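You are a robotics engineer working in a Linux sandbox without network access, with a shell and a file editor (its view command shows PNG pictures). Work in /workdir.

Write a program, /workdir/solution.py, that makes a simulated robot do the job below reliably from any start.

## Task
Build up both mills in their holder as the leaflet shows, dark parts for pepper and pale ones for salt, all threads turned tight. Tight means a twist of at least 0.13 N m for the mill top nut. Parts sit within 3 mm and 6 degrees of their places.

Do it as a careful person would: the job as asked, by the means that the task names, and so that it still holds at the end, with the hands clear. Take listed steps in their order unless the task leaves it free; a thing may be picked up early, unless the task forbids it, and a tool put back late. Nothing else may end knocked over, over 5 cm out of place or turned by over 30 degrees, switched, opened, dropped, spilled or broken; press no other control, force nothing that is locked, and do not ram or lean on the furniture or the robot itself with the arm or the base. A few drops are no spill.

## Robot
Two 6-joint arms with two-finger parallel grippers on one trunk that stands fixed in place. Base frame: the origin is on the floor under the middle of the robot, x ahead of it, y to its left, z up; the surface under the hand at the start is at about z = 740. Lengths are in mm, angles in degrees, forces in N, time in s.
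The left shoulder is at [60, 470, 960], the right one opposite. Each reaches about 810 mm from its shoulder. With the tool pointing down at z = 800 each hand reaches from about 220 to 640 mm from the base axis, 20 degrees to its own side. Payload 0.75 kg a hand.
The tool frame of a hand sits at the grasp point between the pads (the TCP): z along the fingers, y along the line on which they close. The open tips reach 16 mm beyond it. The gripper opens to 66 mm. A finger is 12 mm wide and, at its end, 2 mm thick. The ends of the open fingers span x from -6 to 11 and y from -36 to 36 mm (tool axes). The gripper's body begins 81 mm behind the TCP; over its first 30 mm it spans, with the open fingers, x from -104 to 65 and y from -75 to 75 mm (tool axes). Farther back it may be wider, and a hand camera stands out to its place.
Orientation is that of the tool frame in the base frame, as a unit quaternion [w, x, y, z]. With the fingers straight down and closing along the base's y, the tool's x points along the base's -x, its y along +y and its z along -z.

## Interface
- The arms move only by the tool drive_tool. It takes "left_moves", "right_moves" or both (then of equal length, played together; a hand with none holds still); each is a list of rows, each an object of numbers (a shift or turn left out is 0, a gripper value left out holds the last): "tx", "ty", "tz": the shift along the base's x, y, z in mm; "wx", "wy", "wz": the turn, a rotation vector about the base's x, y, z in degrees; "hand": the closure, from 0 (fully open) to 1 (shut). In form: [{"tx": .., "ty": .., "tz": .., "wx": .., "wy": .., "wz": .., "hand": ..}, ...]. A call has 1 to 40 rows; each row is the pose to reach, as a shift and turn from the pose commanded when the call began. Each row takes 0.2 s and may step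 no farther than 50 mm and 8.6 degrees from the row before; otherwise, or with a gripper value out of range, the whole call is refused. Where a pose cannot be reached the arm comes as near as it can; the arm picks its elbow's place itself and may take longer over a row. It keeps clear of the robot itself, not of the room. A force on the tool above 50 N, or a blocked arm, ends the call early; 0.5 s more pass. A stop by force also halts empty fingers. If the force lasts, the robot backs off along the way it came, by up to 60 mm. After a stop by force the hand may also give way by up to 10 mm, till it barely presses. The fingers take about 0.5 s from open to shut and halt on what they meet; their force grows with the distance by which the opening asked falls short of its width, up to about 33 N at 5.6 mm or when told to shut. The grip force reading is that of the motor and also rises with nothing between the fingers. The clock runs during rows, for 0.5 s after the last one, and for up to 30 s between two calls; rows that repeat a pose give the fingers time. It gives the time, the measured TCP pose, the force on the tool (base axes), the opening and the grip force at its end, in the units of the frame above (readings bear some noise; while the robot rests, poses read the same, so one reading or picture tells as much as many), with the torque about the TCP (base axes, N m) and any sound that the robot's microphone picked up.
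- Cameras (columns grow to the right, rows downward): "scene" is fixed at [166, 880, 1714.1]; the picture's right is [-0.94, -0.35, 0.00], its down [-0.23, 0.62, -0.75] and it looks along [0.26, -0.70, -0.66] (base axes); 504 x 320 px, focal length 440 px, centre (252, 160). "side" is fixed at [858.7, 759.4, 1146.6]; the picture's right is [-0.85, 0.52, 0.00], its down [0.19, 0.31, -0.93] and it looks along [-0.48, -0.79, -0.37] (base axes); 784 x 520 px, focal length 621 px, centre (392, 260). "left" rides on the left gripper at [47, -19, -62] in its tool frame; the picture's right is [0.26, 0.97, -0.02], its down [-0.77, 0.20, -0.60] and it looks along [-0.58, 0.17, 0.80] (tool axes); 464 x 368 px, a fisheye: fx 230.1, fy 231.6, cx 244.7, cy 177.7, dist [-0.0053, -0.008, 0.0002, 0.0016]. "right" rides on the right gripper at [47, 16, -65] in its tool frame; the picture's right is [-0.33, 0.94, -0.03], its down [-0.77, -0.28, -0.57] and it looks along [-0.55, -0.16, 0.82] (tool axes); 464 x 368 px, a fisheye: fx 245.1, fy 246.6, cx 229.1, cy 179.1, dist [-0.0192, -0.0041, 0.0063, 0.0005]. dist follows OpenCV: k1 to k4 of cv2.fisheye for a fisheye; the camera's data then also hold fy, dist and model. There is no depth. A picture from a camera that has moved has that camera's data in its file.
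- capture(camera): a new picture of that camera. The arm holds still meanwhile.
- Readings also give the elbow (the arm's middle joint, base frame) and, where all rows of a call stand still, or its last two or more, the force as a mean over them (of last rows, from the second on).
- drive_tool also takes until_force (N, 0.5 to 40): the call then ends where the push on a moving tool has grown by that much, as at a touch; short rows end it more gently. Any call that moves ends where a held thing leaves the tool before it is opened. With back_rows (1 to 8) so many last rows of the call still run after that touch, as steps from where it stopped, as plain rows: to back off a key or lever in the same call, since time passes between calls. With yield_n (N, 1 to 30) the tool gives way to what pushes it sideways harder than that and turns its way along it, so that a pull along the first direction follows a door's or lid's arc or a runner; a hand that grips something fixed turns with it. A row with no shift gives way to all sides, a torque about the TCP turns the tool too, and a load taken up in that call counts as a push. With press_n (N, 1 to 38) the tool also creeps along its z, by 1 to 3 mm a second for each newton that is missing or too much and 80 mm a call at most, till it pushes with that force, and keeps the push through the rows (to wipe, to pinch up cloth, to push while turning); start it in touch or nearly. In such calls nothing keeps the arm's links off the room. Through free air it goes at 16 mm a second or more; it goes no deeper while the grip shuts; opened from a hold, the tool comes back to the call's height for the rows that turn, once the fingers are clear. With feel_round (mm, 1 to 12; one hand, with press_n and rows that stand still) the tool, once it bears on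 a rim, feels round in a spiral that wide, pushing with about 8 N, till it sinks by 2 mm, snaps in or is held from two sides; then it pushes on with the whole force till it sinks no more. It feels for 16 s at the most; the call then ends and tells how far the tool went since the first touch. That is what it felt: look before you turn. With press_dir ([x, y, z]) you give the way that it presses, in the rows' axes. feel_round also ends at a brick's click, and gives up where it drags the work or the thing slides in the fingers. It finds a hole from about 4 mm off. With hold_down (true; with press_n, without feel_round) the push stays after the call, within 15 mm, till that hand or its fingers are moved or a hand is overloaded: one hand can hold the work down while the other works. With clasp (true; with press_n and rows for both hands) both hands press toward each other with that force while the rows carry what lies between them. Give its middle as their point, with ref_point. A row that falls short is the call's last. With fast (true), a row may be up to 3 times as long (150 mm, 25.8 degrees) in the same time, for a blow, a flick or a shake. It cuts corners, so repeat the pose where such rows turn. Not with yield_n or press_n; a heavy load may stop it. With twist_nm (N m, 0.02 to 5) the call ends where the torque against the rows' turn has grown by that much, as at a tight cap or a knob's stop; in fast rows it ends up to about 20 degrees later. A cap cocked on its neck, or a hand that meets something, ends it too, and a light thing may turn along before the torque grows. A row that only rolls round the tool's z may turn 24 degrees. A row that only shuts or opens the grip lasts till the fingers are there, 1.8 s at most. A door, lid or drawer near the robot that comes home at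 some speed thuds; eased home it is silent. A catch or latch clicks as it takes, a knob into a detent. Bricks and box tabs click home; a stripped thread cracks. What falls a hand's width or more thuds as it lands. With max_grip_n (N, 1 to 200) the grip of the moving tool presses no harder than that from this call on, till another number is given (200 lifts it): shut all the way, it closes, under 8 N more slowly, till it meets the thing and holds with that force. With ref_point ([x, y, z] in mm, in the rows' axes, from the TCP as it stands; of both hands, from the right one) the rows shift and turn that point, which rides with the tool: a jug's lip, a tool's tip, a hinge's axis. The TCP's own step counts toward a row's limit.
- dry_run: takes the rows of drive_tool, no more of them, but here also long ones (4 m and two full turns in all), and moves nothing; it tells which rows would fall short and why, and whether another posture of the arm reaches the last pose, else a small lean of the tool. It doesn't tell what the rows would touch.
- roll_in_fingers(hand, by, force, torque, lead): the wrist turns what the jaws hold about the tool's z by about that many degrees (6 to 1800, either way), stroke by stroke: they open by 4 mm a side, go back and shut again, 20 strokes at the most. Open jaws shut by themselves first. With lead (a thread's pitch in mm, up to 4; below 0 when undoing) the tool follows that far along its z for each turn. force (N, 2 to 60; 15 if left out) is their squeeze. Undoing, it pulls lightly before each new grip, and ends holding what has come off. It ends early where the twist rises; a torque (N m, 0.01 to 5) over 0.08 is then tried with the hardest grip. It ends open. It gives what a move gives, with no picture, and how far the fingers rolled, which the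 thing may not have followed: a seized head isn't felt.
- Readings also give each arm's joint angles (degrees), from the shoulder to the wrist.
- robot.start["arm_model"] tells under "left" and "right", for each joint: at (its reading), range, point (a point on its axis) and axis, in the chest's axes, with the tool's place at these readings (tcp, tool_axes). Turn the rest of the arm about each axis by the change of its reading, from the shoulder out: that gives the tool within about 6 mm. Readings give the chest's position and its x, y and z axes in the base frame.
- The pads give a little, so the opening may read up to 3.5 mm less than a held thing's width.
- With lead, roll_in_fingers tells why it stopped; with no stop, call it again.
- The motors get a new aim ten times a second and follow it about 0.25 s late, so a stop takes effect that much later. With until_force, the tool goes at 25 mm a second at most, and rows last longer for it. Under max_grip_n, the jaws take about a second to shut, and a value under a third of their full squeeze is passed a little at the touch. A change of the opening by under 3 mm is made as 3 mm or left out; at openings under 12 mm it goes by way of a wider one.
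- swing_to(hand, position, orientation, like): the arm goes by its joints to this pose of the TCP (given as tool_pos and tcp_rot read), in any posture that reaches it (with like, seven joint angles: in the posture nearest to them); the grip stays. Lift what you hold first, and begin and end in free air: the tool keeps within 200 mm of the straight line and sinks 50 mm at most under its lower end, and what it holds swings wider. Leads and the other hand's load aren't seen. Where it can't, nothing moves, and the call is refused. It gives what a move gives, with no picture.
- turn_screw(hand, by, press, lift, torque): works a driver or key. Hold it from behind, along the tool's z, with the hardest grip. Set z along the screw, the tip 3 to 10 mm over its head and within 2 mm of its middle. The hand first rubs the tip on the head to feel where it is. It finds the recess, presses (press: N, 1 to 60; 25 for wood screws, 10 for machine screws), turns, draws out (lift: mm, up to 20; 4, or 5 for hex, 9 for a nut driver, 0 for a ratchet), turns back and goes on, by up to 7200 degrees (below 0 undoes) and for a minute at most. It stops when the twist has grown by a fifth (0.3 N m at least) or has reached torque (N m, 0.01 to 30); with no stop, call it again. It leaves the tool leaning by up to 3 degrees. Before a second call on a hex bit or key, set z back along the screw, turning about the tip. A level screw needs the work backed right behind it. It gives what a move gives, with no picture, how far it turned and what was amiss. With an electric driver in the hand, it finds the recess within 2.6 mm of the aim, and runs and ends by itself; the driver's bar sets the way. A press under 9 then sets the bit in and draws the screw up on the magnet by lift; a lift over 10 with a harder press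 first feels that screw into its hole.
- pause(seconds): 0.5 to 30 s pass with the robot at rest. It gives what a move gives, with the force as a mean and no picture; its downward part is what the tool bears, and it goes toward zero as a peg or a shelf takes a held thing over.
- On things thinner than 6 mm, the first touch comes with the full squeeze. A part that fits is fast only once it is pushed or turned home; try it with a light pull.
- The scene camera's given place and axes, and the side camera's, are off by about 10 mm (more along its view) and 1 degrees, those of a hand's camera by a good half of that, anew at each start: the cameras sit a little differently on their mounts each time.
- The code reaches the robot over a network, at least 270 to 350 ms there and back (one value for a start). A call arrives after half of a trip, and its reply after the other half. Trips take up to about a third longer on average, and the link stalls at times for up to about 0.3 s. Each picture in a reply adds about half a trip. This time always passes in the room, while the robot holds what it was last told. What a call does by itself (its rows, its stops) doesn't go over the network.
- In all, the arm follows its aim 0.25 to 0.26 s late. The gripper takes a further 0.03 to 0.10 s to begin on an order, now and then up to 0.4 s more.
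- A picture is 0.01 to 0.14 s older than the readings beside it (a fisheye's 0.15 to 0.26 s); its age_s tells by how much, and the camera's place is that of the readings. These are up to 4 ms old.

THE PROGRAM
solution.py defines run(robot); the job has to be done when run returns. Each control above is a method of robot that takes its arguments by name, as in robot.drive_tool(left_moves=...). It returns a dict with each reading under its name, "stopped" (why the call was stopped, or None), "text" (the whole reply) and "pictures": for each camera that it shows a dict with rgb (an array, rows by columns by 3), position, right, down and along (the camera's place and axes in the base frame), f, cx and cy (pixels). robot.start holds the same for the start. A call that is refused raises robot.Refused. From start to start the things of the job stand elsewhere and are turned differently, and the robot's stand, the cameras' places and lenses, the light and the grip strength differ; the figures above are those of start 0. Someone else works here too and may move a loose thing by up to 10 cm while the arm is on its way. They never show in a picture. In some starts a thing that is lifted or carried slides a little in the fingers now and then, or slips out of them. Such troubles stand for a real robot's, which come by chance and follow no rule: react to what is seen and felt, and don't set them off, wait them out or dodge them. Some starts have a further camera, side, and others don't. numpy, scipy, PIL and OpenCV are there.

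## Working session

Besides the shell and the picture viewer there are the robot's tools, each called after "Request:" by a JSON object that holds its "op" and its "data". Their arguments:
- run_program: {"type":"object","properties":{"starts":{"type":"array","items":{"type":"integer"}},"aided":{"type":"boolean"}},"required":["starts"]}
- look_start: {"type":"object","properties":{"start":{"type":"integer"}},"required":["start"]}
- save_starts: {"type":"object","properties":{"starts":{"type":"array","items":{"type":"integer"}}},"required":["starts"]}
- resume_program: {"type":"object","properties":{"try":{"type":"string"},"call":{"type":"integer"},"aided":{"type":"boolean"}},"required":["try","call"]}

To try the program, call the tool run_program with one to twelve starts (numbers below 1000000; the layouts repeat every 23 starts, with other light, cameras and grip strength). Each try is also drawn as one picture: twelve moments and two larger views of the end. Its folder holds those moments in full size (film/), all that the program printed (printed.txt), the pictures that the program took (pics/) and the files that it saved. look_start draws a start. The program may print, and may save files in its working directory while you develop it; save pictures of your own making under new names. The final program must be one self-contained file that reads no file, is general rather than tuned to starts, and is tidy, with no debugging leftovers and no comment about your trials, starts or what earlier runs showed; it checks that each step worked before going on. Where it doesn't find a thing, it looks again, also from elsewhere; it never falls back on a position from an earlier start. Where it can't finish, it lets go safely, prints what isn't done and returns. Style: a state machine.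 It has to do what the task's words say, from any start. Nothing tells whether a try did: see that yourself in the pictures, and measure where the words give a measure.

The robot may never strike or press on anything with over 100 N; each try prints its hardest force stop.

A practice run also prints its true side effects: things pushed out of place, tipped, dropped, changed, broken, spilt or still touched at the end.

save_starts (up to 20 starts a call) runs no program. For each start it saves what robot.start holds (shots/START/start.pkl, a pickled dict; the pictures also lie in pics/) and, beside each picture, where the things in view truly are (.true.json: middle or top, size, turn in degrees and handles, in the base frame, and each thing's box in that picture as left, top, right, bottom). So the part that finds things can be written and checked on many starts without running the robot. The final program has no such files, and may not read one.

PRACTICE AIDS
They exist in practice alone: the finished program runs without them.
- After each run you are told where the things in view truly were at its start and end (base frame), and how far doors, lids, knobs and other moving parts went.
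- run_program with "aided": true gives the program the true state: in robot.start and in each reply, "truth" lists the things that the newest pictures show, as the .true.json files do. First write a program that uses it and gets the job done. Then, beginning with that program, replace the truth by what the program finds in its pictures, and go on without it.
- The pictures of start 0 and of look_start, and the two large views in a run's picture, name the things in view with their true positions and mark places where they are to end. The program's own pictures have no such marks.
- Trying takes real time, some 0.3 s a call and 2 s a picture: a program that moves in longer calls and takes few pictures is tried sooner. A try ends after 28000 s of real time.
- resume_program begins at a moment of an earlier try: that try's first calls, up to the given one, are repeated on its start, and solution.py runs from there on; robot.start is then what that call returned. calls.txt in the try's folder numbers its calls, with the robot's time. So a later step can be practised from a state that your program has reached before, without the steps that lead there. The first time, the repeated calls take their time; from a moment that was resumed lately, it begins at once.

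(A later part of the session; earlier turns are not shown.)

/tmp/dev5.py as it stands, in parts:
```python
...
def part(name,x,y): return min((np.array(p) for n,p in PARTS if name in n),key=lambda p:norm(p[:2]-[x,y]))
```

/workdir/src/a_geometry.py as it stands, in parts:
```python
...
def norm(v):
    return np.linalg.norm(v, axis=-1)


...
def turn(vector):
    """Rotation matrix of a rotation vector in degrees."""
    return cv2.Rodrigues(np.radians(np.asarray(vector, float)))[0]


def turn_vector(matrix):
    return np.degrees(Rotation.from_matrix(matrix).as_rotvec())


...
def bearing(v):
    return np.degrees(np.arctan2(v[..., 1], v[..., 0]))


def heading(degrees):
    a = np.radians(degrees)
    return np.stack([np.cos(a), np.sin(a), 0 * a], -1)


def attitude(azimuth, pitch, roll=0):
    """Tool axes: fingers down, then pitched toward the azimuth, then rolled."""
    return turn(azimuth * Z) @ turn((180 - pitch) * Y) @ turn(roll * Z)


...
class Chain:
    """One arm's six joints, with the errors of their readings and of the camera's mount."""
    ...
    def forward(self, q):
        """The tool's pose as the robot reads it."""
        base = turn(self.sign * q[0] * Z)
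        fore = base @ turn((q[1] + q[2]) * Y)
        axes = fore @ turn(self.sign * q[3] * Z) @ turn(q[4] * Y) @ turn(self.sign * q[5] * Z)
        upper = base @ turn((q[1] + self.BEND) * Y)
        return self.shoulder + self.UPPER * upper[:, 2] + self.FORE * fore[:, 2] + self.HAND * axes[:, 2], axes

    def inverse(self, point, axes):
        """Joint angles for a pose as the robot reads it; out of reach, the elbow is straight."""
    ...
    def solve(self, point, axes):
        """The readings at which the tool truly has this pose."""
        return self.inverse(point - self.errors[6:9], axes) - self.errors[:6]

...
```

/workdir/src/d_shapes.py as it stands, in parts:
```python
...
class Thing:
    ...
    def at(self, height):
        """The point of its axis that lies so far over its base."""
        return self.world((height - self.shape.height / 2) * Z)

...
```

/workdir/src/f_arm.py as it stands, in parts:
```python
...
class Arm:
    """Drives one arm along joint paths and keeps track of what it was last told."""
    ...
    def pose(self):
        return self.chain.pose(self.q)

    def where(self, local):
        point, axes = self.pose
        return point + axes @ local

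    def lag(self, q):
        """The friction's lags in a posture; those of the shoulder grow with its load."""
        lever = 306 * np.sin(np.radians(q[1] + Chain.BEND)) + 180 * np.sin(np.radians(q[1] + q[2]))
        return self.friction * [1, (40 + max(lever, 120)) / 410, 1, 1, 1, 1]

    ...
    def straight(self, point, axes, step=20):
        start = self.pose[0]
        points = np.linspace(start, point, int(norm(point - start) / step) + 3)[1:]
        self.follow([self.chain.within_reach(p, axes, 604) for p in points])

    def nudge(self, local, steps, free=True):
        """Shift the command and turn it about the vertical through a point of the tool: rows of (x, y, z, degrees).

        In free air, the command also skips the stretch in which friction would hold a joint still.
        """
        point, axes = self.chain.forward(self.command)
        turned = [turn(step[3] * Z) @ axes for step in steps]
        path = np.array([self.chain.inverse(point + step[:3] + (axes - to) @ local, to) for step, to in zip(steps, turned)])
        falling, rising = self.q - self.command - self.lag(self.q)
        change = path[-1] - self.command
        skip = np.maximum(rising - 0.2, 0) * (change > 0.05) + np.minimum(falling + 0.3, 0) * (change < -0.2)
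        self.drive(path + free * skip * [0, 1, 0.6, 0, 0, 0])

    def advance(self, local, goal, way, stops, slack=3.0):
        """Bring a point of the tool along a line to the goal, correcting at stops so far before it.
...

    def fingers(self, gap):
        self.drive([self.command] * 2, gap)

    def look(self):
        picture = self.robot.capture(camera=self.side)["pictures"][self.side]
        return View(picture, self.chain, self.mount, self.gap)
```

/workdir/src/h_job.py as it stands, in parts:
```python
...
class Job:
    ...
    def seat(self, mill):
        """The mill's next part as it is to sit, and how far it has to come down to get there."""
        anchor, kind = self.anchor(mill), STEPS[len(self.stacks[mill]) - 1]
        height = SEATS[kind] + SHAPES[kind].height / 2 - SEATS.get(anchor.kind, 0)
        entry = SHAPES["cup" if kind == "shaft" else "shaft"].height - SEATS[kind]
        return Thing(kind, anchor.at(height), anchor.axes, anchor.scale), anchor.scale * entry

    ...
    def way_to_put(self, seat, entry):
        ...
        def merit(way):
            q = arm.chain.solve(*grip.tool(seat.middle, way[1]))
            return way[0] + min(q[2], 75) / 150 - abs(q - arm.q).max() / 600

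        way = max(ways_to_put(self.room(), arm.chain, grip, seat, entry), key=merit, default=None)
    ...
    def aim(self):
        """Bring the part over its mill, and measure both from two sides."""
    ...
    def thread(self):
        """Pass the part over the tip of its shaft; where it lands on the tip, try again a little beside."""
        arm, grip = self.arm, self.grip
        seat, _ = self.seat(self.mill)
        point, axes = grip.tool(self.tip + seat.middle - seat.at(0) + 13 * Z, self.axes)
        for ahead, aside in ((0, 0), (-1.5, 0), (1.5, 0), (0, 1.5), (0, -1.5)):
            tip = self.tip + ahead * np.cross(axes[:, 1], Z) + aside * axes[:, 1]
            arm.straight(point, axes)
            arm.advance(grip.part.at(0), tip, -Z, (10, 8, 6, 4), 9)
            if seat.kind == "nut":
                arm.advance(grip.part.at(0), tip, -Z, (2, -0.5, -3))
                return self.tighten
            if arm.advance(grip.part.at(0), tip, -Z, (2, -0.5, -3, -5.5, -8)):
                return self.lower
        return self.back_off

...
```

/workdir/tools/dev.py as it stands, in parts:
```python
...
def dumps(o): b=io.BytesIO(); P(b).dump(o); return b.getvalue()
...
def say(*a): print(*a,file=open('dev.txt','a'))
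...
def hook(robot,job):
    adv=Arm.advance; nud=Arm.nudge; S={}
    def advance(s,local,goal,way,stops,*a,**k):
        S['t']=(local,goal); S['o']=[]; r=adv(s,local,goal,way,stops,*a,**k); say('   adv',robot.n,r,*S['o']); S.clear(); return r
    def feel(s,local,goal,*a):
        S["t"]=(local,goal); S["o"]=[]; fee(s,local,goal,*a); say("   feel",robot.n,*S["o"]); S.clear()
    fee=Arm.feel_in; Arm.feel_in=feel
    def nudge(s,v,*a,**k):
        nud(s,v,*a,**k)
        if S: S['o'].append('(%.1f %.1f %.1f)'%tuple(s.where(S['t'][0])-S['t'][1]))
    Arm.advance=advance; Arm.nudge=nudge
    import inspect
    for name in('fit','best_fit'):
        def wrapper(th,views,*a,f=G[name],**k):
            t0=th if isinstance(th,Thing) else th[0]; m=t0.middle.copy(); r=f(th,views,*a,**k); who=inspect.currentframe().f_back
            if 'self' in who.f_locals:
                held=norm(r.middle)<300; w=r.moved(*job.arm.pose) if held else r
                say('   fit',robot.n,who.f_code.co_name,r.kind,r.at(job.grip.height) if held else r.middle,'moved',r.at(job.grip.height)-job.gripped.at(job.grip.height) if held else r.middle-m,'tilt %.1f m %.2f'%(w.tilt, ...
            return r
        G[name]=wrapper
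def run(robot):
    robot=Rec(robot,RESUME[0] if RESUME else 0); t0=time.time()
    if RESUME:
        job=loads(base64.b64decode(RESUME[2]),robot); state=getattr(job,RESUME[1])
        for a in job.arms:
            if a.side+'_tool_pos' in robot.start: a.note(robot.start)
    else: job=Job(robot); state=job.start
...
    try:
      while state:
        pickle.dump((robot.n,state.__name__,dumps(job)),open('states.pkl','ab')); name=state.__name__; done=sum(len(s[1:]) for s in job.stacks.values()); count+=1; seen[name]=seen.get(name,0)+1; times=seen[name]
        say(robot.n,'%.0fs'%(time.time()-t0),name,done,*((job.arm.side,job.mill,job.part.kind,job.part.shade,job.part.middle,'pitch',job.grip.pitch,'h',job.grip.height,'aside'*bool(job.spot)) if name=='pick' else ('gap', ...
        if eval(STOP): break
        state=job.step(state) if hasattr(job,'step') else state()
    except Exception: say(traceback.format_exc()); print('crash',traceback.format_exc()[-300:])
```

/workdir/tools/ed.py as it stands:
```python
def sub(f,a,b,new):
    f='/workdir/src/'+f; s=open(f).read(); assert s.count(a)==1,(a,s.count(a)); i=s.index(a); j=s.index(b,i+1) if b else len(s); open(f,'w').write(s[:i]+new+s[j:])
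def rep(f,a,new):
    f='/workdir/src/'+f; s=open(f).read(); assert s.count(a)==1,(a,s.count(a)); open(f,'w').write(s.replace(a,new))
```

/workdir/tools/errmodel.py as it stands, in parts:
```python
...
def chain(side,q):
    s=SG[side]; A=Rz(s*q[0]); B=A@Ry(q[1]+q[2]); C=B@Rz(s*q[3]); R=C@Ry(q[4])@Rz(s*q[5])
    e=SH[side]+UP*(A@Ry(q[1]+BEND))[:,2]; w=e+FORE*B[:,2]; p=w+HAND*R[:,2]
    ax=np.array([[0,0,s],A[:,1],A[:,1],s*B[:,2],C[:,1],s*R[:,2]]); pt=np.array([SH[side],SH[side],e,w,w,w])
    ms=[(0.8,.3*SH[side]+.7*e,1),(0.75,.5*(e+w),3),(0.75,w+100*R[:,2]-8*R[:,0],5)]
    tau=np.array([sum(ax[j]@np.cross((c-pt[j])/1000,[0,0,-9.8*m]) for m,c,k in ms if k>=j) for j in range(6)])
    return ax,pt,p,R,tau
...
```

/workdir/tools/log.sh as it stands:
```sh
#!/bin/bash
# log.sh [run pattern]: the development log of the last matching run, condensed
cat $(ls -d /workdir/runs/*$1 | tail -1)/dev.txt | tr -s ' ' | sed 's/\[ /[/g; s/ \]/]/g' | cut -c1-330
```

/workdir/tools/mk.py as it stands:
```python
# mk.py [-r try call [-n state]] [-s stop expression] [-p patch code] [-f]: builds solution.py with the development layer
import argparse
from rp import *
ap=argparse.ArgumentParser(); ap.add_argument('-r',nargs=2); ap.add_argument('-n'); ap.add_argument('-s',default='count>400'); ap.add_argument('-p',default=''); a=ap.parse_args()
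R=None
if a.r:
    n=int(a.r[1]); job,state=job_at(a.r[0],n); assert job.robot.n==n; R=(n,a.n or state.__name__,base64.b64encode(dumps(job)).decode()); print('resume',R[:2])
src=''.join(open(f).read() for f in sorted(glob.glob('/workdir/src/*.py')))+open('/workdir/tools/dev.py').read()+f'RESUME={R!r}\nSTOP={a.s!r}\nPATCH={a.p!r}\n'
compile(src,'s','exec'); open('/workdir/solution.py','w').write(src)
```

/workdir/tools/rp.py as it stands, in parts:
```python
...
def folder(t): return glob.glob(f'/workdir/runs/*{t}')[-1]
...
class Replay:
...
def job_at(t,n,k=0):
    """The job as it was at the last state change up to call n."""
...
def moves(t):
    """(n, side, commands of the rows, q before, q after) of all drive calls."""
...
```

```bash
cd /workdir; cat $(ls -d runs/* | tail -1)/dev.txt | cut -c1-1100
```

```text
[346.  -65.4 925. ] 87.57866605959305 23.5 [('mill holder', [346.0, -9.0, 746.0], -92.0, 0), ('salt grinder', [350.0, -64.0, 825.0], -31.0, 1), ('mill top nut', [350.0, -61.0, 913.0], 99.0, 2)]
   ! 673 roll_in_fingers {'hand': 'right', 'by': 180, 'force': 15, 'torque': 0.17, 'lead': 1.5} the grip shut on nothing | 
32.06986045837402 time_s: 1126.1 left_tool_pos: [281.8, 368.2, 1001.3] left_tcp_rot: [0.0, 0.218, 0.976, 0.001] left_contact_force: [7.1, -3.7, 2.3] left_mean force: [7.48, -4.29, 2.04] left_moment: [0.14, 0.01, 0.0] left_finger_gap: 60.7 left_finger_force: 0.0 left_joint angles: [24.6, -20.6, 0.0, 122.2, -0.1, 78.4, -0.6] left_elbow: [15.1, 491.0, 1262.1] right_tool_pos: [350.3, -62.1, 931.0] right_tcp_rot: [-0.055, 0.861, 0.502, 0.056] right_contact_force: [-1.9, -3.9, -0.7] right_mean force: [-1.82, -2.96, 0.75] right_moment: [0.21, -0.13, 0.0] right_finger_gap: 0.0 right_finger_force: 19.0 right_joint angle ['stopped', 'text', 'time_s', 'left_tool_pos',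 'left_tcp_rot', 'left_contact_force', 'left_mean force', 'left_moment', 'left_finger_gap', 'left_finger_force', 'left_joint angles', 'left_elbow', 'right_tool_pos', 'right_tcp_rot', 'right_contact_force', 'right_mean force', 'right_moment', 'right_finger_gap', 'right_finger_force', 'right_joint angles', 'right_elbow', 'chest position', 'chest axes', 'heard', 'fingers rolled', 'strokes', 'truth', 'pictures']
[348.7 -66.5 927.9] 171.582560877142 0.0 [('mill holder', [346.0, -9.0, 746.0], -92.0, 0), ('salt grinder', [349.0, -64.0, 825.0], -32.0, 0)]
   ! 675 roll_in_fingers {'hand': 'right', 'by': 360, 'force': 15, 'torque': 0.17, 'lead': 1.5} the jaws are shut, and hold nothing | 
1.149510383605957  
[348.7 -66.5 927.9] 171.582560877142 0.0 [('mill holder', [346.0, -9.0, 746.0], -92.0, 0), ('salt grinder', [349.0, -64.0, 825.0], -32.0, 0)]
   ! 677 roll_in_fingers {'hand': 'right', 'by': 360, 'force': 15, 'torque': 0.17, 'lead': 1.5} the jaws are shut, and hold nothing | 
1.1495258808135986  
[348.7 -66.5 927.9] 171.582560877142 0.0 [('mill holder', [346.0, -9.0, 746.0], -92.0, 0), ('salt grinder', [349.0, -64.0, 825.0], -32.0, 0)]
   ! 679 roll_in_fingers {'hand': 'right', 'by': 720, 'force': 15, 'torque': 0.17, 'lead': 1.5} the jaws are shut, and hold nothing | 
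1.1201224327087402  
[348.7 -66.5 927.9] 171.582560877142 0.0 [('mill holder', [346.0, -9.0, 746.0], -92.0, 0), ('salt grinder', [349.0, -64.0, 825.0], -32.0, 0)]
   ! 681 roll_in_fingers {'hand': 'right', 'by': 720, 'force': 15, 'torque': 0.17, 'lead': 1.5} the jaws are shut, and hold nothing | 
1.1170341968536377  
[348.7 -66.5 927.9] 171.582560877142 0.0 [('mill holder', [346.0, -9.0, 746.0], -92.0, 0), ('salt grinder', [349.0, -64.0, 825.0], -32.0, 0)]
682 41s tighten 12
```

```bash
cd /workdir; cat > tools/t_adv.py <<'E'
from rp import *
rng=np.random.default_rng(0)
class S(Arm):
    def __init__(s):
        s.chain=Chain('right'); s.friction=np.array([[0.1,2.0,1.0,.2,.2,.15],[-.1,.3,.15,-.2,-.15,-.15]]); s.n=np.zeros(6)
        s.true=np.array([[0.15,2.1,1.15,.3,.25,.2],[-.15,.25,-.05,-.3,-.22,-.2]])+rng.normal(0,1,(2,6))*[.03,.15,.15,.05,.05,.05]
    def drive(s,path,gap=None):
        for c in path:
            p,A=s.chain.forward(c); p0,A0=s.chain.forward(s.command)
            if norm(p-p0)>.3: s.n[:3]=.6*s.n[:3]+.8*rng.normal(0,.5,3)
            if norm(turn_vector(A@A0.T))>.05: s.n[3:]=.6*s.n[3:]+.8*rng.normal(0,.15,3)
            cn=s.chain.inverse(p+s.n[:3],turn(s.n[3:])@A); L=s.true*s.lag(c)/s.friction; s.q=np.clip(s.q,cn+L[1],cn+L[0]); s.command=c
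def adv2(s,local,goal,way,stops,slack=3,g=.5,m=(.2,.3),gz=.5):
    ahead=(goal-s.where(local))@way
    for k,stop in enumerate(stops):
        error=goal-ahead*way-s.where(local); shift=(ahead-stop)*way+error*np.clip(norm(error)/3,g,.9)
        p,A=s.chain.forward(s.command); t=heading(s.chain.sign*s.q[0]+90); L=A@(local+200*Z)
        a,b,w=np.linalg.solve(np.c_[way,t,np.cross(t,L)],shift); B=turn(np.degrees(w)*t)@A
        c=s.chain.inverse(p+a*way+b*t+200*(B-A)[:,2],B)
        change=s.chain.inverse(p+way,A)-s.command; falling,rising=s.q-s.command-s.lag(s.q)
        skip=np.maximum(rising-m[0],0)*(change>0)+np.minimum(falling+m[1],0)*(change<0)
        s.drive([c+skip*[0,1,1,0,0,0]*(k==0)]); ahead=stop
for name,p,A in(('nut near',[346,-65,925],attitude(40,0)),('nut far',[340,0,925],attitude(40,0)),('spring far',[345,64,925],attitude(20,36)),('guide',[345,45,925],attitude(60,20)),('shaft',[345,45,790],attitude(100,42))):
  o=[]
  for f in(lambda s,*a:Arm.advance(s,*a,99),adv2,lambda *a:adv2(*a,m=(0,0)),lambda *a:adv2(*a,g=.3,m=(0,0)),lambda *a:adv2(*a,g=.7,m=(0,0))):
    E=[]
    for i in range(60):
        s=S(); p=np.array(p,float); s.q=s.command=s.chain.solve(p+[0,0,12]+28*heading(rng.uniform(0,360)),A); s.straight(p+13*Z,A); f(s,12*Z,p+12*A[:,2],-Z,(10,8,6,4,2,-.5)); E.append(s.where(12*Z)-p-12*A[:,2]+.5*Z)
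    E=np.array(E); o.append('%.2f/%.2f'%(np.sqrt((E[:,:2]**2).sum(1).mean()),np.sqrt((E[:,2]**2).mean())))
  print(name,*o)
E
cd tools; python3 t_adv.py
```

```text
nut near 0.81/1.23 0.68/0.69 0.78/0.80 0.68/0.57 0.69/0.59
nut far 0.90/1.77 0.80/1.74 0.67/1.27 0.79/1.40 0.68/1.28
spring far 0.99/1.29 0.89/1.03 0.89/0.83 0.77/0.88 0.85/0.84
guide 0.73/1.22 0.66/0.91 0.60/0.99 0.77/1.16 0.70/1.08
shaft 1.41/1.44 1.10/1.18 0.87/0.83 1.04/1.26 0.89/0.95
```

```bash
cd /workdir/tools; python3 - <<'E'
from ed import *
sub('f_arm.py','    def nudge(','    def fingers(','''    def nudge(self, local, way, steps):
        """Move a point of the tool by the command: rows of a shift (x, y, z) and a turn about the vertical.

        The wrist makes the shifts across the way, so that the shoulder and the elbow needn't reverse.
        """
        point, axes = self.chain.forward(self.command)
        aside, lever = heading(self.chain.sign * self.q[0] + 90), local + Chain.HAND * Z
        path = []
        for step in steps:
            swing = np.linalg.solve(np.c_[way, aside, np.cross(aside, axes @ lever)], step[:3])[2]
            turned = turn(step[3] * Z + np.degrees(swing) * aside) @ axes
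            path.append(self.chain.inverse(point + step[:3] + (axes - turned) @ local, turned))
        return path

    def slack(self, way):
        """How far the command must go before friction lets the shoulder and the elbow move the tool this way."""
        point, axes = self.chain.forward(self.command)
        falling, rising = self.q - self.command - self.lag(self.q)
        rises = self.chain.inverse(point + way, axes) > self.command
        return np.where(rises, np.maximum(rising - 0.1, 0), np.minimum(falling + 0.1, 0)) * [0, 1, 1, 0, 0, 0]

    def advance(self, local, goal, way, stops, leeway=3.0):
        """Bring a point of the tool along a line to the goal, correcting at stops so far before it.

        Returns False as soon as something holds it back by more than the leeway.
        """
        ahead = (goal - self.where(local)) @ way
        for number, stop in enumerate(stops):
            error = goal - ahead * way - self.where(local)
            shift = (ahead - stop) * way + error * np.clip(norm(error) / 3, 0.6, 0.9)
            path = self.nudge(local, way, np.linspace(0, np.r_[shift, 0], int(norm(shift) / 6) + 2)[1:])
            self.drive(path + self.slack(way) * (number == 0))
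            ahead = stop
            if (goal - self.where(local)) @ way > stop + leeway + 3 * (number == 0):
                return False
        return True

    def feel_in(self, local, goal, tries=14):
        """Lower a point of the tool to the goal. Where it is held up, jiggle it ever more widely, bearing lightly."""
        height = ordered = self.where(local)[2]
        stuck = 0
        while stuck < (tries if height > goal[2] + 2.5 else 1) and ordered > goal[2] - 0.5:
            error = goal - self.where(local)
            height = min(height, goal[2] - error[2])
            steps = [np.r_[0.4 * error[:2], height - 2.6 - ordered, 0]]
            if height - ordered > 2:
                stuck += 1
                size = 0.5 + 0.14 * stuck
                steps[:0] = [steps[0] + size * np.r_[heading(a), 2.5 * (-1) ** stuck] for a in range(0, 361, 90)]
            self.drive(self.nudge(local, -Z, steps))
            ordered = height - 2.6

    def roll(self, to, gap=None, **options):
        """Turn the last joint alone, to this angle about the tool's z."""
        end = np.r_[self.command[:5], self.chain.sign * to]
        self.drive(np.linspace(self.command, end, int(abs(end - self.command)[5] / 22) + 2)[1:], gap, **options)

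''')
rep('h_job.py','''            return way[0] + min(q[2], 75) / 150 - abs(q - arm.q).max() / 600
''','''            travel = 3 * arm.chain.sign * q[5] if seat.kind == "nut" and not self.spot else abs(q - arm.q).max()
            return way[0] + min(q[2], 75) / 150 - travel / 600
''')
rep('h_job.py','''            arm.advance(grip.part.at(0), tip, -Z, (10, 8, 6, 4), 9)
            if seat.kind == "nut":
                arm.advance(grip.part.at(0), tip, -Z, (2, -0.5, -3))
                return self.tighten
            if arm.advance(grip.part.at(0), tip, -Z, (2, -0.5, -3, -5.5, -8)):
                return self.lower
''','''            passed = arm.advance(grip.part.at(0), tip, -Z, (10, 8, 6, 4, 2, 0, -2, -4, -6, -8))
            if seat.kind == "nut":
                return self.tighten
            if passed:
                return self.lower
''')
s=open('dev.py').read()
a=s.index("    def nudge(s,v"); b=s.index("    import inspect")
s=s[:a]+"""    def drive(s,v,*a,**k):
        nud(s,v,*a,**k)
        if S: S['o'].append('(%.1f %.1f %.1f)'%tuple(s.where(S['t'][0])-S['t'][1]))
    Arm.advance=advance; Arm.drive=drive
"""+s[b:]
open('dev.py','w').write(s.replace('nud=Arm.nudge','nud=Arm.drive'))
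E
cat > /tmp/p.txt <<'E'
a=job.arm
def show():
    a.look(); say(a.pose[0],"%.0f"%a.q[5],a.gap,a.reply[a.side+"_moment"],[(t["name"][-5:],t["centre"],t["yaw"],t.get("tilt")) for t in robot.truth if norm(np.array(t["centre"][:2])-[350,-50])<50 and t["name"].split()[-1] in("nut","holder","shaft")])
job.aim(); job.thread(); show()
try:
  for i in range(8):
    t=time.time(); a.roll(165,twist_nm=0.17); show(); a.fingers(31); a.roll(-165); show() if i==0 else 0; a.fingers(0); say(time.time()-t,a.gap)
    if a.gap<10: break
except Trouble as e: say(e); show()
E
python3 mk.py -r 025_start5 659 -s 'True' -p "$(cat /tmp/p.txt)"; ./py <<'E'
C=Replay('026_start5').C; print({k:C[673][3][k] for k in('heard','fingers rolled','strokes')})
E
```

```text
resume (659, 'aim')
{'heard': 'thud', 'fingers rolled': 60.0, 'strokes': 1}
```

Request:
{"op": "resume_program", "data": {"try": "025_start5", "call": 659, "aided": true}}

```text
start 5: the program ran to its end; ended at 1186 s after 46 calls; force stops 0; side effects: mills knob salt is still touched; picture: runs/027_start5/film.png
truly, at the start (base frame, mm): mill holder middle [512.0, -58.0, 746.0], turned -82.0 degrees; pepper grinder shaft middle [612.0, -284.0, 818.0], turned 159.0 degrees; pepper grinder ring middle [415.0, -412.0, 747.0], turned 97.0 degrees; mill spring middle [448.0, 342.0, 745.0], turned -91.0 degrees; pepper mill body middle [561.0, 306.0, 792.0], turned -24.0 degrees; shaft guide middle [434.0, 165.0, 748.0], turned -140.0 degrees; pepper mill head middle [552.0, -393.0, 757.0], turned 127.0 degrees; salt grinder shaft middle [622.0, 142.0, 818.0], turned -30.0 degrees; salt grinder ring middle [620.0, -202.0, 739.0], turned -46.0 degrees; mill spring middle [524.0, -289.0, 753.0], turned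 -73.0 degrees; salt mill body middle [504.0, -240.0, 792.0], turned 28.0 degrees; shaft guide middle [635.0, 259.0, 748.0], turned -159.0 degrees; salt mill head middle [561.0, 173.0, 757.0], turned 160.0 degrees; mill top nut middle [564.0, 237.0, 749.0], turned -170.0 degrees; mill top nut middle [434.0, -246.0, 749.0], turned 71.0 degrees; parts board middle [542.0, 208.0, 742.0], turned -88.0 degrees
truly, at the end (base frame, mm): mill holder middle [346.0, -9.0, 746.0], turned -92.0 degrees; pepper grinder shaft middle [354.0, 45.0, 825.0], turned -152.0 degrees; pepper grinder ring middle [353.0, 45.0, 761.0], turned -175.0 degrees; mill spring middle [347.0, -62.0, 783.0], turned 156.0 degrees; pepper mill body middle [354.0, 46.0, 806.0], turned -85.0 degrees; shaft guide middle [354.0, 45.0, 860.0], turned 157.0 degrees; pepper mill head middle [353.0, 45.0, 876.0], turned 80.0 degrees; salt grinder shaft middle [345.0, -61.0, 826.0], turned -36.0 degrees; salt grinder ring middle [349.0, -64.0, 761.0], turned 102.0 degrees; salt mill body middle [347.0, -62.0, 807.0], turned 70.0 degrees; shaft guide middle [343.0, -60.0, 862.0], turned 130.0 degrees; salt mill head middle [342.0, -59.0, 877.0], turned 144.0 degrees; mill top nut middle [564.0, 237.0, 749.0], turned -170.0 degrees; mill top nut middle [340.0, -57.0, 904.0], turned -66.0 degrees; parts board middle [521.0, -336.0, 742.0], turned -102.0 degrees; parts board middle [542.0, 209.0, 742.0], turned -88.0 degrees
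```

```bash
cd /workdir; bash tools/log.sh
```

```text
 fit 665 measure_held nut [0.1 0.4 10.8] moved [0.9 0.4 -0.5] tilt 0.9 m 0.43 true-fit [3.8 3.2 0.4] tilt 3
 fit 665 measure_held nut [0.6 0.8 10.1] moved [1.4 0.8 -1.3] tilt 2.6 m 0.46 true-fit [3.2 3.3 -0.4] tilt 3
 fit 665 measure_mill body [347.6 -66.8 806.2] moved [0.9 1.2 0.1] tilt 0.4 m 0.26 true-fit [1.4 1.8 -0.2] tilt 0
 fit 665 measure_rod shaft [346.4 -66.9 825.3] moved [-1. -0.3 -0.2] tilt 0.4 m 0.23 true-fit [2.6 2.9 -0.3] tilt 0 dyaw 1
 adv 676 True (-1.5 0.8 9.6) (-0.2 -1.0 7.7) (-0.3 -0.8 6.2) (0.2 -0.2 4.0) (0.1 -0.4 0.0) (-0.0 -0.3 -1.1) (-0.2 -0.5 -2.6) (0.0 -0.3 -3.7) (0.4 0.3 -3.9) (-1.3 2.5 -5.8)
[343.5 -63.3 919.5] -147 23.5 [-0.28, 0.4, -0.04] [('older', [346.0, -9.0, 746.0], -92.0, 0), ('shaft', [349.0, -63.0, 825.0], -32.0, 1), ('p nut', [349.0, -61.0, 909.0], -22.0, 1)]
[337.6 -61.7 917.7] 164 23.3 [0.09, 0.29, 0.06] [('older', [346.0, -9.0, 746.0], -92.0, 0), ('shaft', [346.0, -62.0, 825.0], -33.0, 3), ('p nut', [342.0, -59.0, 908.0], 25.0, 3)]
[343.5 -65.8 916.4] -165 31.3 [0.05, 0.03, 0.0] [('older', [346.0, -9.0, 746.0], -92.0, 0), ('shaft', [349.0, -64.0, 825.0], -32.0, 0), ('p nut', [349.0, -64.0, 908.0], 26.0, 0)]
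33.034895181655884 24.3
[335.2 -61.8 914.8] 164 23.8 [0.22, 0.56, -0.03] [('older', [346.0, -9.0, 746.0], -92.0, 0), ('shaft', [345.0, -62.0, 826.0], -32.0, 4), ('p nut', [340.0, -59.0, 907.0], 54.0, 4)]
31.735106945037842 24.3
[335.9 -61.2 913.9] 164 23.5 [0.02, 0.4, 0.04] [('older', [346.0, -9.0, 746.0], -92.0, 0), ('shaft', [345.0, -62.0, 826.0], -34.0, 4), ('p nut', [340.0, -60.0, 906.0], 91.0, 4)]
34.48360323905945 24.0
[334.4 -61.4 912.1] 165 22.8 [0.43, 0.56, 0.0] [('older', [346.0, -9.0, 746.0], -92.0, 0), ('shaft', [345.0, -62.0, 826.0], -32.0, 4), ('p nut', [339.0, -59.0, 905.0], 124.0, 5)]
26.954388856887817 24.0
[335.2 -60.1 913.4] 164 23.5 [-0.28, 0.55, 0.03] [('older', [346.0, -9.0, 746.0], -92.0, 0), ('shaft', [345.0, -61.0, 826.0], -33.0, 4), ('p nut', [340.0, -59.0, 905.0], 157.0, 4)]
32.842910051345825 24.3
 ! 704 drive_tool {'twist_nm': 0.17} stopped in row 12 (right hand): the torque grew by the amount asked; the commanded pose is now the measured one | 
stopped in row 12 (right hand): the torque grew by the amount asked; the commanded pose is now the measured one
[334.8 -58.9 912.6] 60 24.0 [-0.2, 0.28, -0.05] [('older', [346.0, -9.0, 746.0], -92.0, 0), ('shaft', [345.0, -61.0, 826.0], -36.0, 4), ('p nut', [340.0, -57.0, 904.0], -66.0, 4)]
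705 212s aim 12 gap 24.0
```

```bash
cd /workdir; tools/py <<'E'
np.set_printoptions(precision=1,suppress=True)
job,st=job_at('027_start5',659); ch=job.arm.chain; C=job.robot.C
for n,side,cs,a,b in moves('027_start5'):
    if 670<=n<=690 or n>702: print(n,len(cs)-1,'q',b,'e',b-cs[-1],ch.pose(b)[0],np.degrees(ch.pose(b)[1][:2,2]),'cmd',ch.pose(cs[-1])[0],C[n][3]['right_finger_gap'],C[n][3]['right_contact_force'])
print(C[704][3]['text'][-400:])
E
```

```text
Traceback (most recent call last):
  File "<stdin>", line 3, in <module>
  File "/workdir/tools/rp.py", line 39, in job_at
    S=[e for e in items(folder(t)+'/states.pkl') if e[0]<=n]; m,name,b=[e for e in S if e[0]==S[-1][0]][k]; R=Replay(t,m); job=R.job=refresh(loads(b,R),START); return job,getattr(job,name)
                                                                       ~~~~~~~~~~~~~~~~~~~~~~~~~~~~~~~~^^^
IndexError: list index out of range
```

```bash
cd /workdir; sed -i "s/    hook(robot,job); exec(PATCH/    if PATCH: pickle.dump((robot.n,state.__name__,dumps(job)),open('states.pkl','ab'))\n    hook(robot,job); exec(PATCH/" tools/dev.py; tools/py <<'E'
np.set_printoptions(precision=1,suppress=True)
job,st=job_at('025_start5',659); ch=job.arm.chain; C=Replay('027_start5').C
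f=folder('027_start5')+'/states.pkl'; old=open(f,'rb').read(); open(f,'wb').write(pickle.dumps((659,'aim',dumps(job)))+old)
for n,side,cs,a,b in moves('027_start5'):
    if 672<=n<=690 or n>702: print(n,len(cs)-1,'q',b,'e',b-cs[-1],ch.pose(b)[0],np.degrees(ch.pose(b)[1][:2,2]),'cmd',ch.pose(cs[-1])[0],C[n][3]['right_finger_gap'],C[n][3]['right_contact_force'])
print(C[704][3]['text'][-400:])
E
```

```text
672 1 q [  56.7   31.8   69.5   -4.2   80.1 -147.3] e [-0.   0.8 -0.   0.2  0.3  0.1] [344.9 -65.8 924.2] [ 4.  -5.9] cmd [345.9 -64.9 931.1] 23.5 [2.3, 3.8, 3.3]
673 1 q [  56.8   31.7   69.9   -4.3   79.7 -147.3] e [-0.   0.7  0.2  0.1  0.1  0.2] [344.7 -66.1 922.7] [ 4.1 -5.9] cmd [345.9 -64.7 929.7] 23.5 [1.7, 2.6, 2.9]
674 1 q [  56.8   31.7   70.1   -4.3   79.3 -147.3] e [-0.   0.6  0.2  0.1  0.1  0.2] [344.9 -65.9 921.6] [ 4.2 -5.8] cmd [346.  -64.4 928.1] 23.5 [2.6, 1.6, 3.3]
675 1 q [  56.8   31.7   70.1   -4.3   79.1 -147.2] e [-0.   0.5 -0.   0.1  0.3  0.1] [345.2 -65.4 921.4] [ 4.3 -5.6] cmd [345.9 -64.3 925.9] 23.5 [0.7, 0.4, 3.3]
676 1 q [  57.    31.8   70.3   -4.2   78.6 -147.2] e [ 0.2  0.4 -0.2  0.2  0.3  0.1] [343.5 -63.3 919.5] [ 4.3 -5.4] cmd [345.7 -64.4 922.4] 23.5 [2.0, 4.9, 9.9]
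678 15 q [ 57.5  31.7  70.8  -3.8  78.5 164.3] e [ 0.7  0.4  0.3  0.6  0.2 -0.7] [337.6 -61.7 917.7] [ 3.9 -5.4] cmd [345.7 -64.4 922.4] 23.3 [-2.5, -1.0, 6.2]
680 2 q [ 56.9  31.8  70.7  -4.3  78.4 164.6] e [ 0.1  0.5  0.1  0.1  0.1 -0.4] [344.2 -64.7 917.7] [ 4.3 -5.5] cmd [345.7 -64.4 922.4] 31.3 [0.9, 1.0, 3.2]
681 16 q [  56.9   31.8   70.9   -4.2   78.4 -164.9] e [0.  0.5 0.4 0.2 0.1 0.1] [343.5 -65.8 916.4] [ 4.1 -5.7] cmd [345.7 -64.4 922.4] 31.3 [-5.4, -5.4, 0.6]
683 2 q [  56.9   31.9   70.9   -4.3   78.3 -165.1] e [ 0.1  0.5  0.4  0.2 -0.  -0.1] [343.8 -65.5 916.4] [ 4.2 -5.7] cmd [345.7 -64.4 922.4] 24.3 [-3.1, -2.7, 0.7]
684 16 q [ 57.7  32.1  70.8  -3.6  78.8 164.4] e [ 0.9  0.7  0.3  0.8  0.5 -0.6] [335.2 -61.8 914.8] [ 3.3 -5.9] cmd [345.7 -64.4 922.4] 23.8 [-9.3, -10.1, -0.2]
686 2 q [ 56.8  32.   71.   -4.   78.4 164.6] e [-0.1  0.7  0.4  0.5  0.2 -0.4] [343.1 -66.3 914.3] [ 3.7 -5.9] cmd [345.7 -64.4 922.4] 30.8 [-6.1, -9.2, 0.1]
687 16 q [  56.9   32.1   70.8   -4.5   78.1 -164.7] e [ 0.   0.7  0.3 -0.  -0.2  0.3] [344.8 -65.3 914.9] [ 4.3 -5.8] cmd [345.7 -64.4 922.4] 30.8 [1.2, 1.4, 1.8]
688 2 q [  56.9   32.1   70.8   -4.5   78.1 -164.9] e [ 0.   0.7  0.3 -0.  -0.2  0.1] [344.8 -65.3 914.9] [ 4.3 -5.8] cmd [345.7 -64.4 922.4] 24.3 [2.5, 2.6, 2.2]
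689 16 q [ 57.6  32.1  71.   -3.5  78.4 164.1] e [ 0.8  0.7  0.4  1.   0.1 -0.9] [335.9 -61.2 913.9] [ 3.4 -5.5] cmd [345.7 -64.4 922.4] 23.5 [-2.2, 1.8, 3.3]
703 2 q [  56.8   32.3   71.    -4.3   78.4 -164.8] e [0.  0.9 0.5 0.1 0.1 0.2] [343.5 -66.6 912.4] [ 3.9 -6.2] cmd [345.7 -64.4 922.4] 24.3 [-1.1, -1.6, 0.8]
704 16 q [58.  32.3 70.9 -3.8 78.1 59.7] e [   1.1    0.9    0.3    0.6   -0.2 -105.3] [334.8 -58.9 912.6] [ 3.8 -5.5] cmd [345.7 -64.4 922.4] 24.0 [3.9, 5.1, 1.7]
right_finger_force: 32.8
right_joint angles: [57.9, 32.3, 0.0, 70.9, -3.7, 78.1, 59.6]
right_elbow: [172.0, -291.9, 1181.9]
right joints allow a turn about the tool's z of: [110.0, -230.0]
chest position: [-0.0, -0.1, 960.1]
chest axes: [[1.0, 0.0, 0.0], [0.0, 1.0, 0.0], [0.0, 0.0, 1.0]]
stopped in row 12 (right hand): the torque grew by the amount asked; the commanded pose is now the measured one
```

```bash
cd /workdir; tools/py <<'E'
np.set_printoptions(precision=1,suppress=True)
job,st=job_at('025_start5',659); ch=job.arm.chain; print(ch.errors,np.degrees(job.grip.part.axis),np.degrees(job.gripped.axis))
for t,a0,a1 in(('025_start5',650,671),('027_start5',660,668)):
  for n,side,cs,a,b in moves(t):
    if a0<=n<=a1 and n%2==0: print(n,len(cs)-1,'q',b,ch.pose(b)[0],np.degrees(ch.pose(b)[1][:2,2]))
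print(job.part.tilt)
E
bash tools/log.sh 025_start5 | grep " nut"
```

```text
[ 0.5  0.5 -0.6 -2.4  1.7 -1.6 -2.1  0.  -1.  -0.2  0.1 -0.1 -6.   4.2 -4.7] [  0.7   7.  -56.9] [  0.7   7.  -56.9]
654 3 q [ 29.9  29.8 105.8   3.7  37.6  91.1] [ 428.6 -249.2  775.1] [4.1 3.3]
656 2 q [ 29.9  31.8 106.1   3.8  35.6  91. ] [ 426.8 -249.5  759.5] [3.9 3.3]
658 4 q [ 30.   27.2 105.5   3.7  40.5  91.4] [ 427.8 -248.6  794.4] [4.  3.4]
660 15 q [51.  19.3 88.8  3.7 63.8 85.1] [ 344.3 -102.5  930.3] [3.2 5.8]
662 7 q [51.5 29.9 69.9  3.5 72.1 86. ] [376.1 -56.6 938.2] [3.2 5.7]
664 4 q [53.5 24.3 79.3  3.7 68.1 87.7] [345.4 -66.5 937.9] [3.  6.2]
666 1 q [53.5 24.2 80.8  3.7 66.5 87.7] [344.2 -67.9 931.2] [3.1 6.3]
668 1 q [53.5 24.7 80.4  3.7 67.  87.7] [344.4 -68.1 928.7] [2.7 5.8]
670 1 q [53.5 25.1 80.1  3.8 66.8 87.7] [345.1 -66.5 927.2] [2.8 5.9]
660 20 q [ 40.5  23.   85.9   9.5  71.4 -10.2] [ 383.7 -155.5  915.5] [-5.7  4. ]
662 9 q [  60.7   31.4   68.4   -4.2   82.  -143.9] [315.4 -48.4 933.7] [ 4.2 -6. ]
664 6 q [  54.9   25.3   77.3   -4.5   78.8 -149.1] [342.2 -98.7 939.6] [ 4.  -6.3]
666 4 q [  57.1   30.9   68.3   -4.5   81.5 -147.2] [343.5 -64.  937.8] [ 4.6 -5.6]
668 1 q [  56.7   31.2   68.7   -4.3   81.3 -147.4] [344.7 -66.6 933. ] [ 4.1 -5.9]
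5.177056035226513
645 817s pick 12 right salt nut None [430.4 -248.3 748.4] pitch 0 h 10 
 fit 652 pick nut [429.7 -248.4 747.6] moved [-0.6 -0.1 -0.8] tilt 2.0 m 0.35 true-fit [4.3 2.4 1.4] tilt 0
 fit 659 measure_held nut [-0.7 0.2 11.3] moved [0.4 0.2 0.5] tilt 4.4 m 0.38 true-fit [3.8 2.4 1.2] tilt 0
 fit 659 measure_held nut [-0.8 -0. 11.4] moved [0.4 -0. 0.5] tilt 1.9 m 0.55 true-fit [4.1 2.6 1.2] tilt 0
 fit 663 measure_held nut [-0.9 0.2 11.3] moved [-0.1 0.2 -0.1] tilt 1.0 m 0.42 true-fit [3.4 2.8 1.3] tilt 1
 fit 663 measure_held nut [-0.9 0.2 11.2] moved [-0.1 0.2 -0.1] tilt 1.6 m 0.42 true-fit [3.4 2.9 1.3] tilt 1
```

```bash
cd /workdir/tools; cat > /tmp/p.txt <<'E'
a=job.arm; a.command=a.q.copy()
def show(look=True):
    if look: a.look()
    say(a.pose[0],"%.0f e %.2f"%(a.q[5],(a.q-a.command)[5]),a.gap,a.reply[a.side+"_moment"],a.reply.get("heard"),[(t["name"][-5:],t["centre"][2],t["yaw"],t.get("tilt")) for t in robot.truth if look and norm(np.array(t["centre"][:2])-[350,-50])<60 and t["name"].split()[-1] in("nut","holder","shaft")])
a.fingers(36); a.roll(-160); A=attitude(bearing(-a.pose[1][:,0]),0); p=np.array([346,-66.7,904.5]); a.straight(p+22*Z,A); a.advance(12*Z,p,-Z,(6,4,2,0)); show(); a.fingers(0); show()
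for i in range(1,19):
    a.roll(a.command[5]+(5 if i<7 else 12)); show(i%2==0)
E
python3 mk.py -r 027_start5 705 -s 'True' -p "$(cat /tmp/p.txt)"
```

```text
resume (705, 'aim')
```

Request:
{"op": "resume_program", "data": {"try": "027_start5", "call": 705, "aided": true}}

```text
start 5: the program crashed; ended at 1213 s after 27 calls; force stops 0; side effects: mills knob salt is still touched; picture: runs/028_start5/film.png
truly, at the start (base frame, mm): mill holder middle [512.0, -58.0, 746.0], turned -82.0 degrees; pepper grinder shaft middle [612.0, -284.0, 818.0], turned 159.0 degrees; pepper grinder ring middle [415.0, -412.0, 747.0], turned 97.0 degrees; mill spring middle [448.0, 342.0, 745.0], turned -91.0 degrees; pepper mill body middle [561.0, 306.0, 792.0], turned -24.0 degrees; shaft guide middle [434.0, 165.0, 748.0], turned -140.0 degrees; pepper mill head middle [552.0, -393.0, 757.0], turned 127.0 degrees; salt grinder shaft middle [622.0, 142.0, 818.0], turned -30.0 degrees; salt grinder ring middle [620.0, -202.0, 739.0], turned -46.0 degrees; mill spring middle [524.0, -289.0, 753.0], turned -73.0 degrees; salt mill body middle [504.0, -240.0, 792.0], turned 28.0 degrees; shaft guide middle [635.0, 259.0, 748.0], turned -159.0 degrees; salt mill head middle [561.0, 173.0, 757.0], turned 160.0 degrees; mill top nut middle [564.0, 237.0, 749.0], turned -170.0 degrees; mill top nut middle [434.0, -246.0, 749.0], turned 71.0 degrees; parts board middle [542.0, 208.0, 742.0], turned -88.0 degrees
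truly, at the end (base frame, mm): mill holder middle [357.0, -10.0, 746.0], turned -108.0 degrees; pepper mill body middle [379.0, 41.0, 806.0], turned -101.0 degrees; pepper mill head middle [378.0, 40.0, 876.0], turned 64.0 degrees; salt mill body middle [343.0, -60.0, 808.0], turned 53.0 degrees; salt mill head middle [340.0, -53.0, 877.0], turned 128.0 degrees; mill top nut middle [564.0, 237.0, 749.0], turned -170.0 degrees; mill top nut middle [339.0, -50.0, 904.0], turned -77.0 degrees; parts board middle [521.0, -336.0, 742.0], turned -102.0 degrees; parts board middle [542.0, 209.0, 742.0], turned -88.0 degrees; mill leaflet middle [784.0, -109.0, 864.0], turned -88.0 degrees
Traceback (most recent call last):
  File "solution.py", line 1447, in run
    hook(robot,job); exec(PATCH,{**G,'job':job,'robot':robot}); count=0; seen={}
                     ~~~~^^^^^^^^^^^^^^^^^^^^^^^^^^^^^^^^^^^^^
  File "<string>", line 7, in <module>
  File "solution.py", line 844, in roll
    self.drive(np.linspace(self.command, end, int(abs(end - self.command)[5] / 22) + 2)[1:], gap, **options)
    ~~~~~~~~~~^^^^^^^^^^^^^^^^^^^^^^^^^^^^^^^^^^^^^^^^^^^^^^^^^^^^^^^^^^^^^^^^^^^^^^^^^^^^^^^^^^^^^^^^^^^^^^
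  File "solution.py", line 1427, in drive
    nud(s,v,*a,**k)
    ~~~^^^^^^^^^^^^
  File "solution.py", line 773, in drive
    raise Trouble(self.reply["stopped"] or "a pose was out of reach")
<run_path>.Trouble: stopped in row 1 (right hand): the held thing left the tool; the commanded pose is now the measured one
```

```bash
cd /workdir; bash tools/log.sh
```

```text
 adv 712 True (2.1 0.7 5.8) (0.7 0.1 2.7) (0.2 0.2 2.2) (-0.4 -0.3 -0.2)
[345.7 -66.6 916.3] -164 e 0.52 35.9 [-0.17, 0.15, 0.01] None [('older', 746.0, -92.0, 0), ('p nut', 903.0, -65.0, 0)]
[345.7 -66.7 916.2] -164 e 0.52 23.6 [0.2, -0.16, 0.02] None [('older', 746.0, -92.0, 0), ('p nut', 903.0, -65.0, 0)]
[345.4 -66.5 916.2] -160 e -1.16 23.6 [0.16, -0.08, 0.21] None []
[344.9 -66.3 916.2] -157 e -3.14 23.6 [0.02, 0.16, 0.55] None [('older', 746.0, -92.0, 0), ('p nut', 903.0, -70.0, 0)]
[344.9 -66.2 916.2] -153 e -3.68 23.6 [-0.27, -0.01, 0.73] None []
[344.3 -65.9 916.3] -148 e -4.11 23.5 [0.05, 0.02, 0.76] None [('older', 746.0, -93.0, 0), ('p nut', 903.0, -73.0, 0)]
[344.5 -65.6 916.2] -144 e -4.47 23.5 [-0.33, 0.04, 0.73] None []
[344.1 -65.7 916.2] -138 e -4.14 23.5 [-0.2, -0.04, 0.78] None [('older', 746.0, -93.0, 0), ('p nut', 903.0, -73.0, 0)]
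[344.2 -65.6 916.] -127 e -4.96 23.6 [0.11, -0.11, 0.79] None []
[343.4 -65.6 916.1] -113 e -2.72 23.5 [0.11, -0.1, 0.42] None [('older', 746.0, -108.0, 0), ('p nut', 903.0, -87.0, 1)]
[345. -66.5 916.] -102 e -3.56 23.0 [-0.05, -0.19, 0.53] None []
[347.4 -68. 916.1] -90 e -3.54 21.8 [0.09, -0.25, 0.52] None [('older', 746.0, -108.0, 0), ('p nut', 903.0, -86.0, 1)]
[348.9 -68.7 916.3] -77 e -2.54 18.5 [0.08, -0.24, 0.34] None []
 ! 732 drive_tool {} stopped in row 1 (right hand): the held thing left the tool; the commanded pose is now the measured one | 
```

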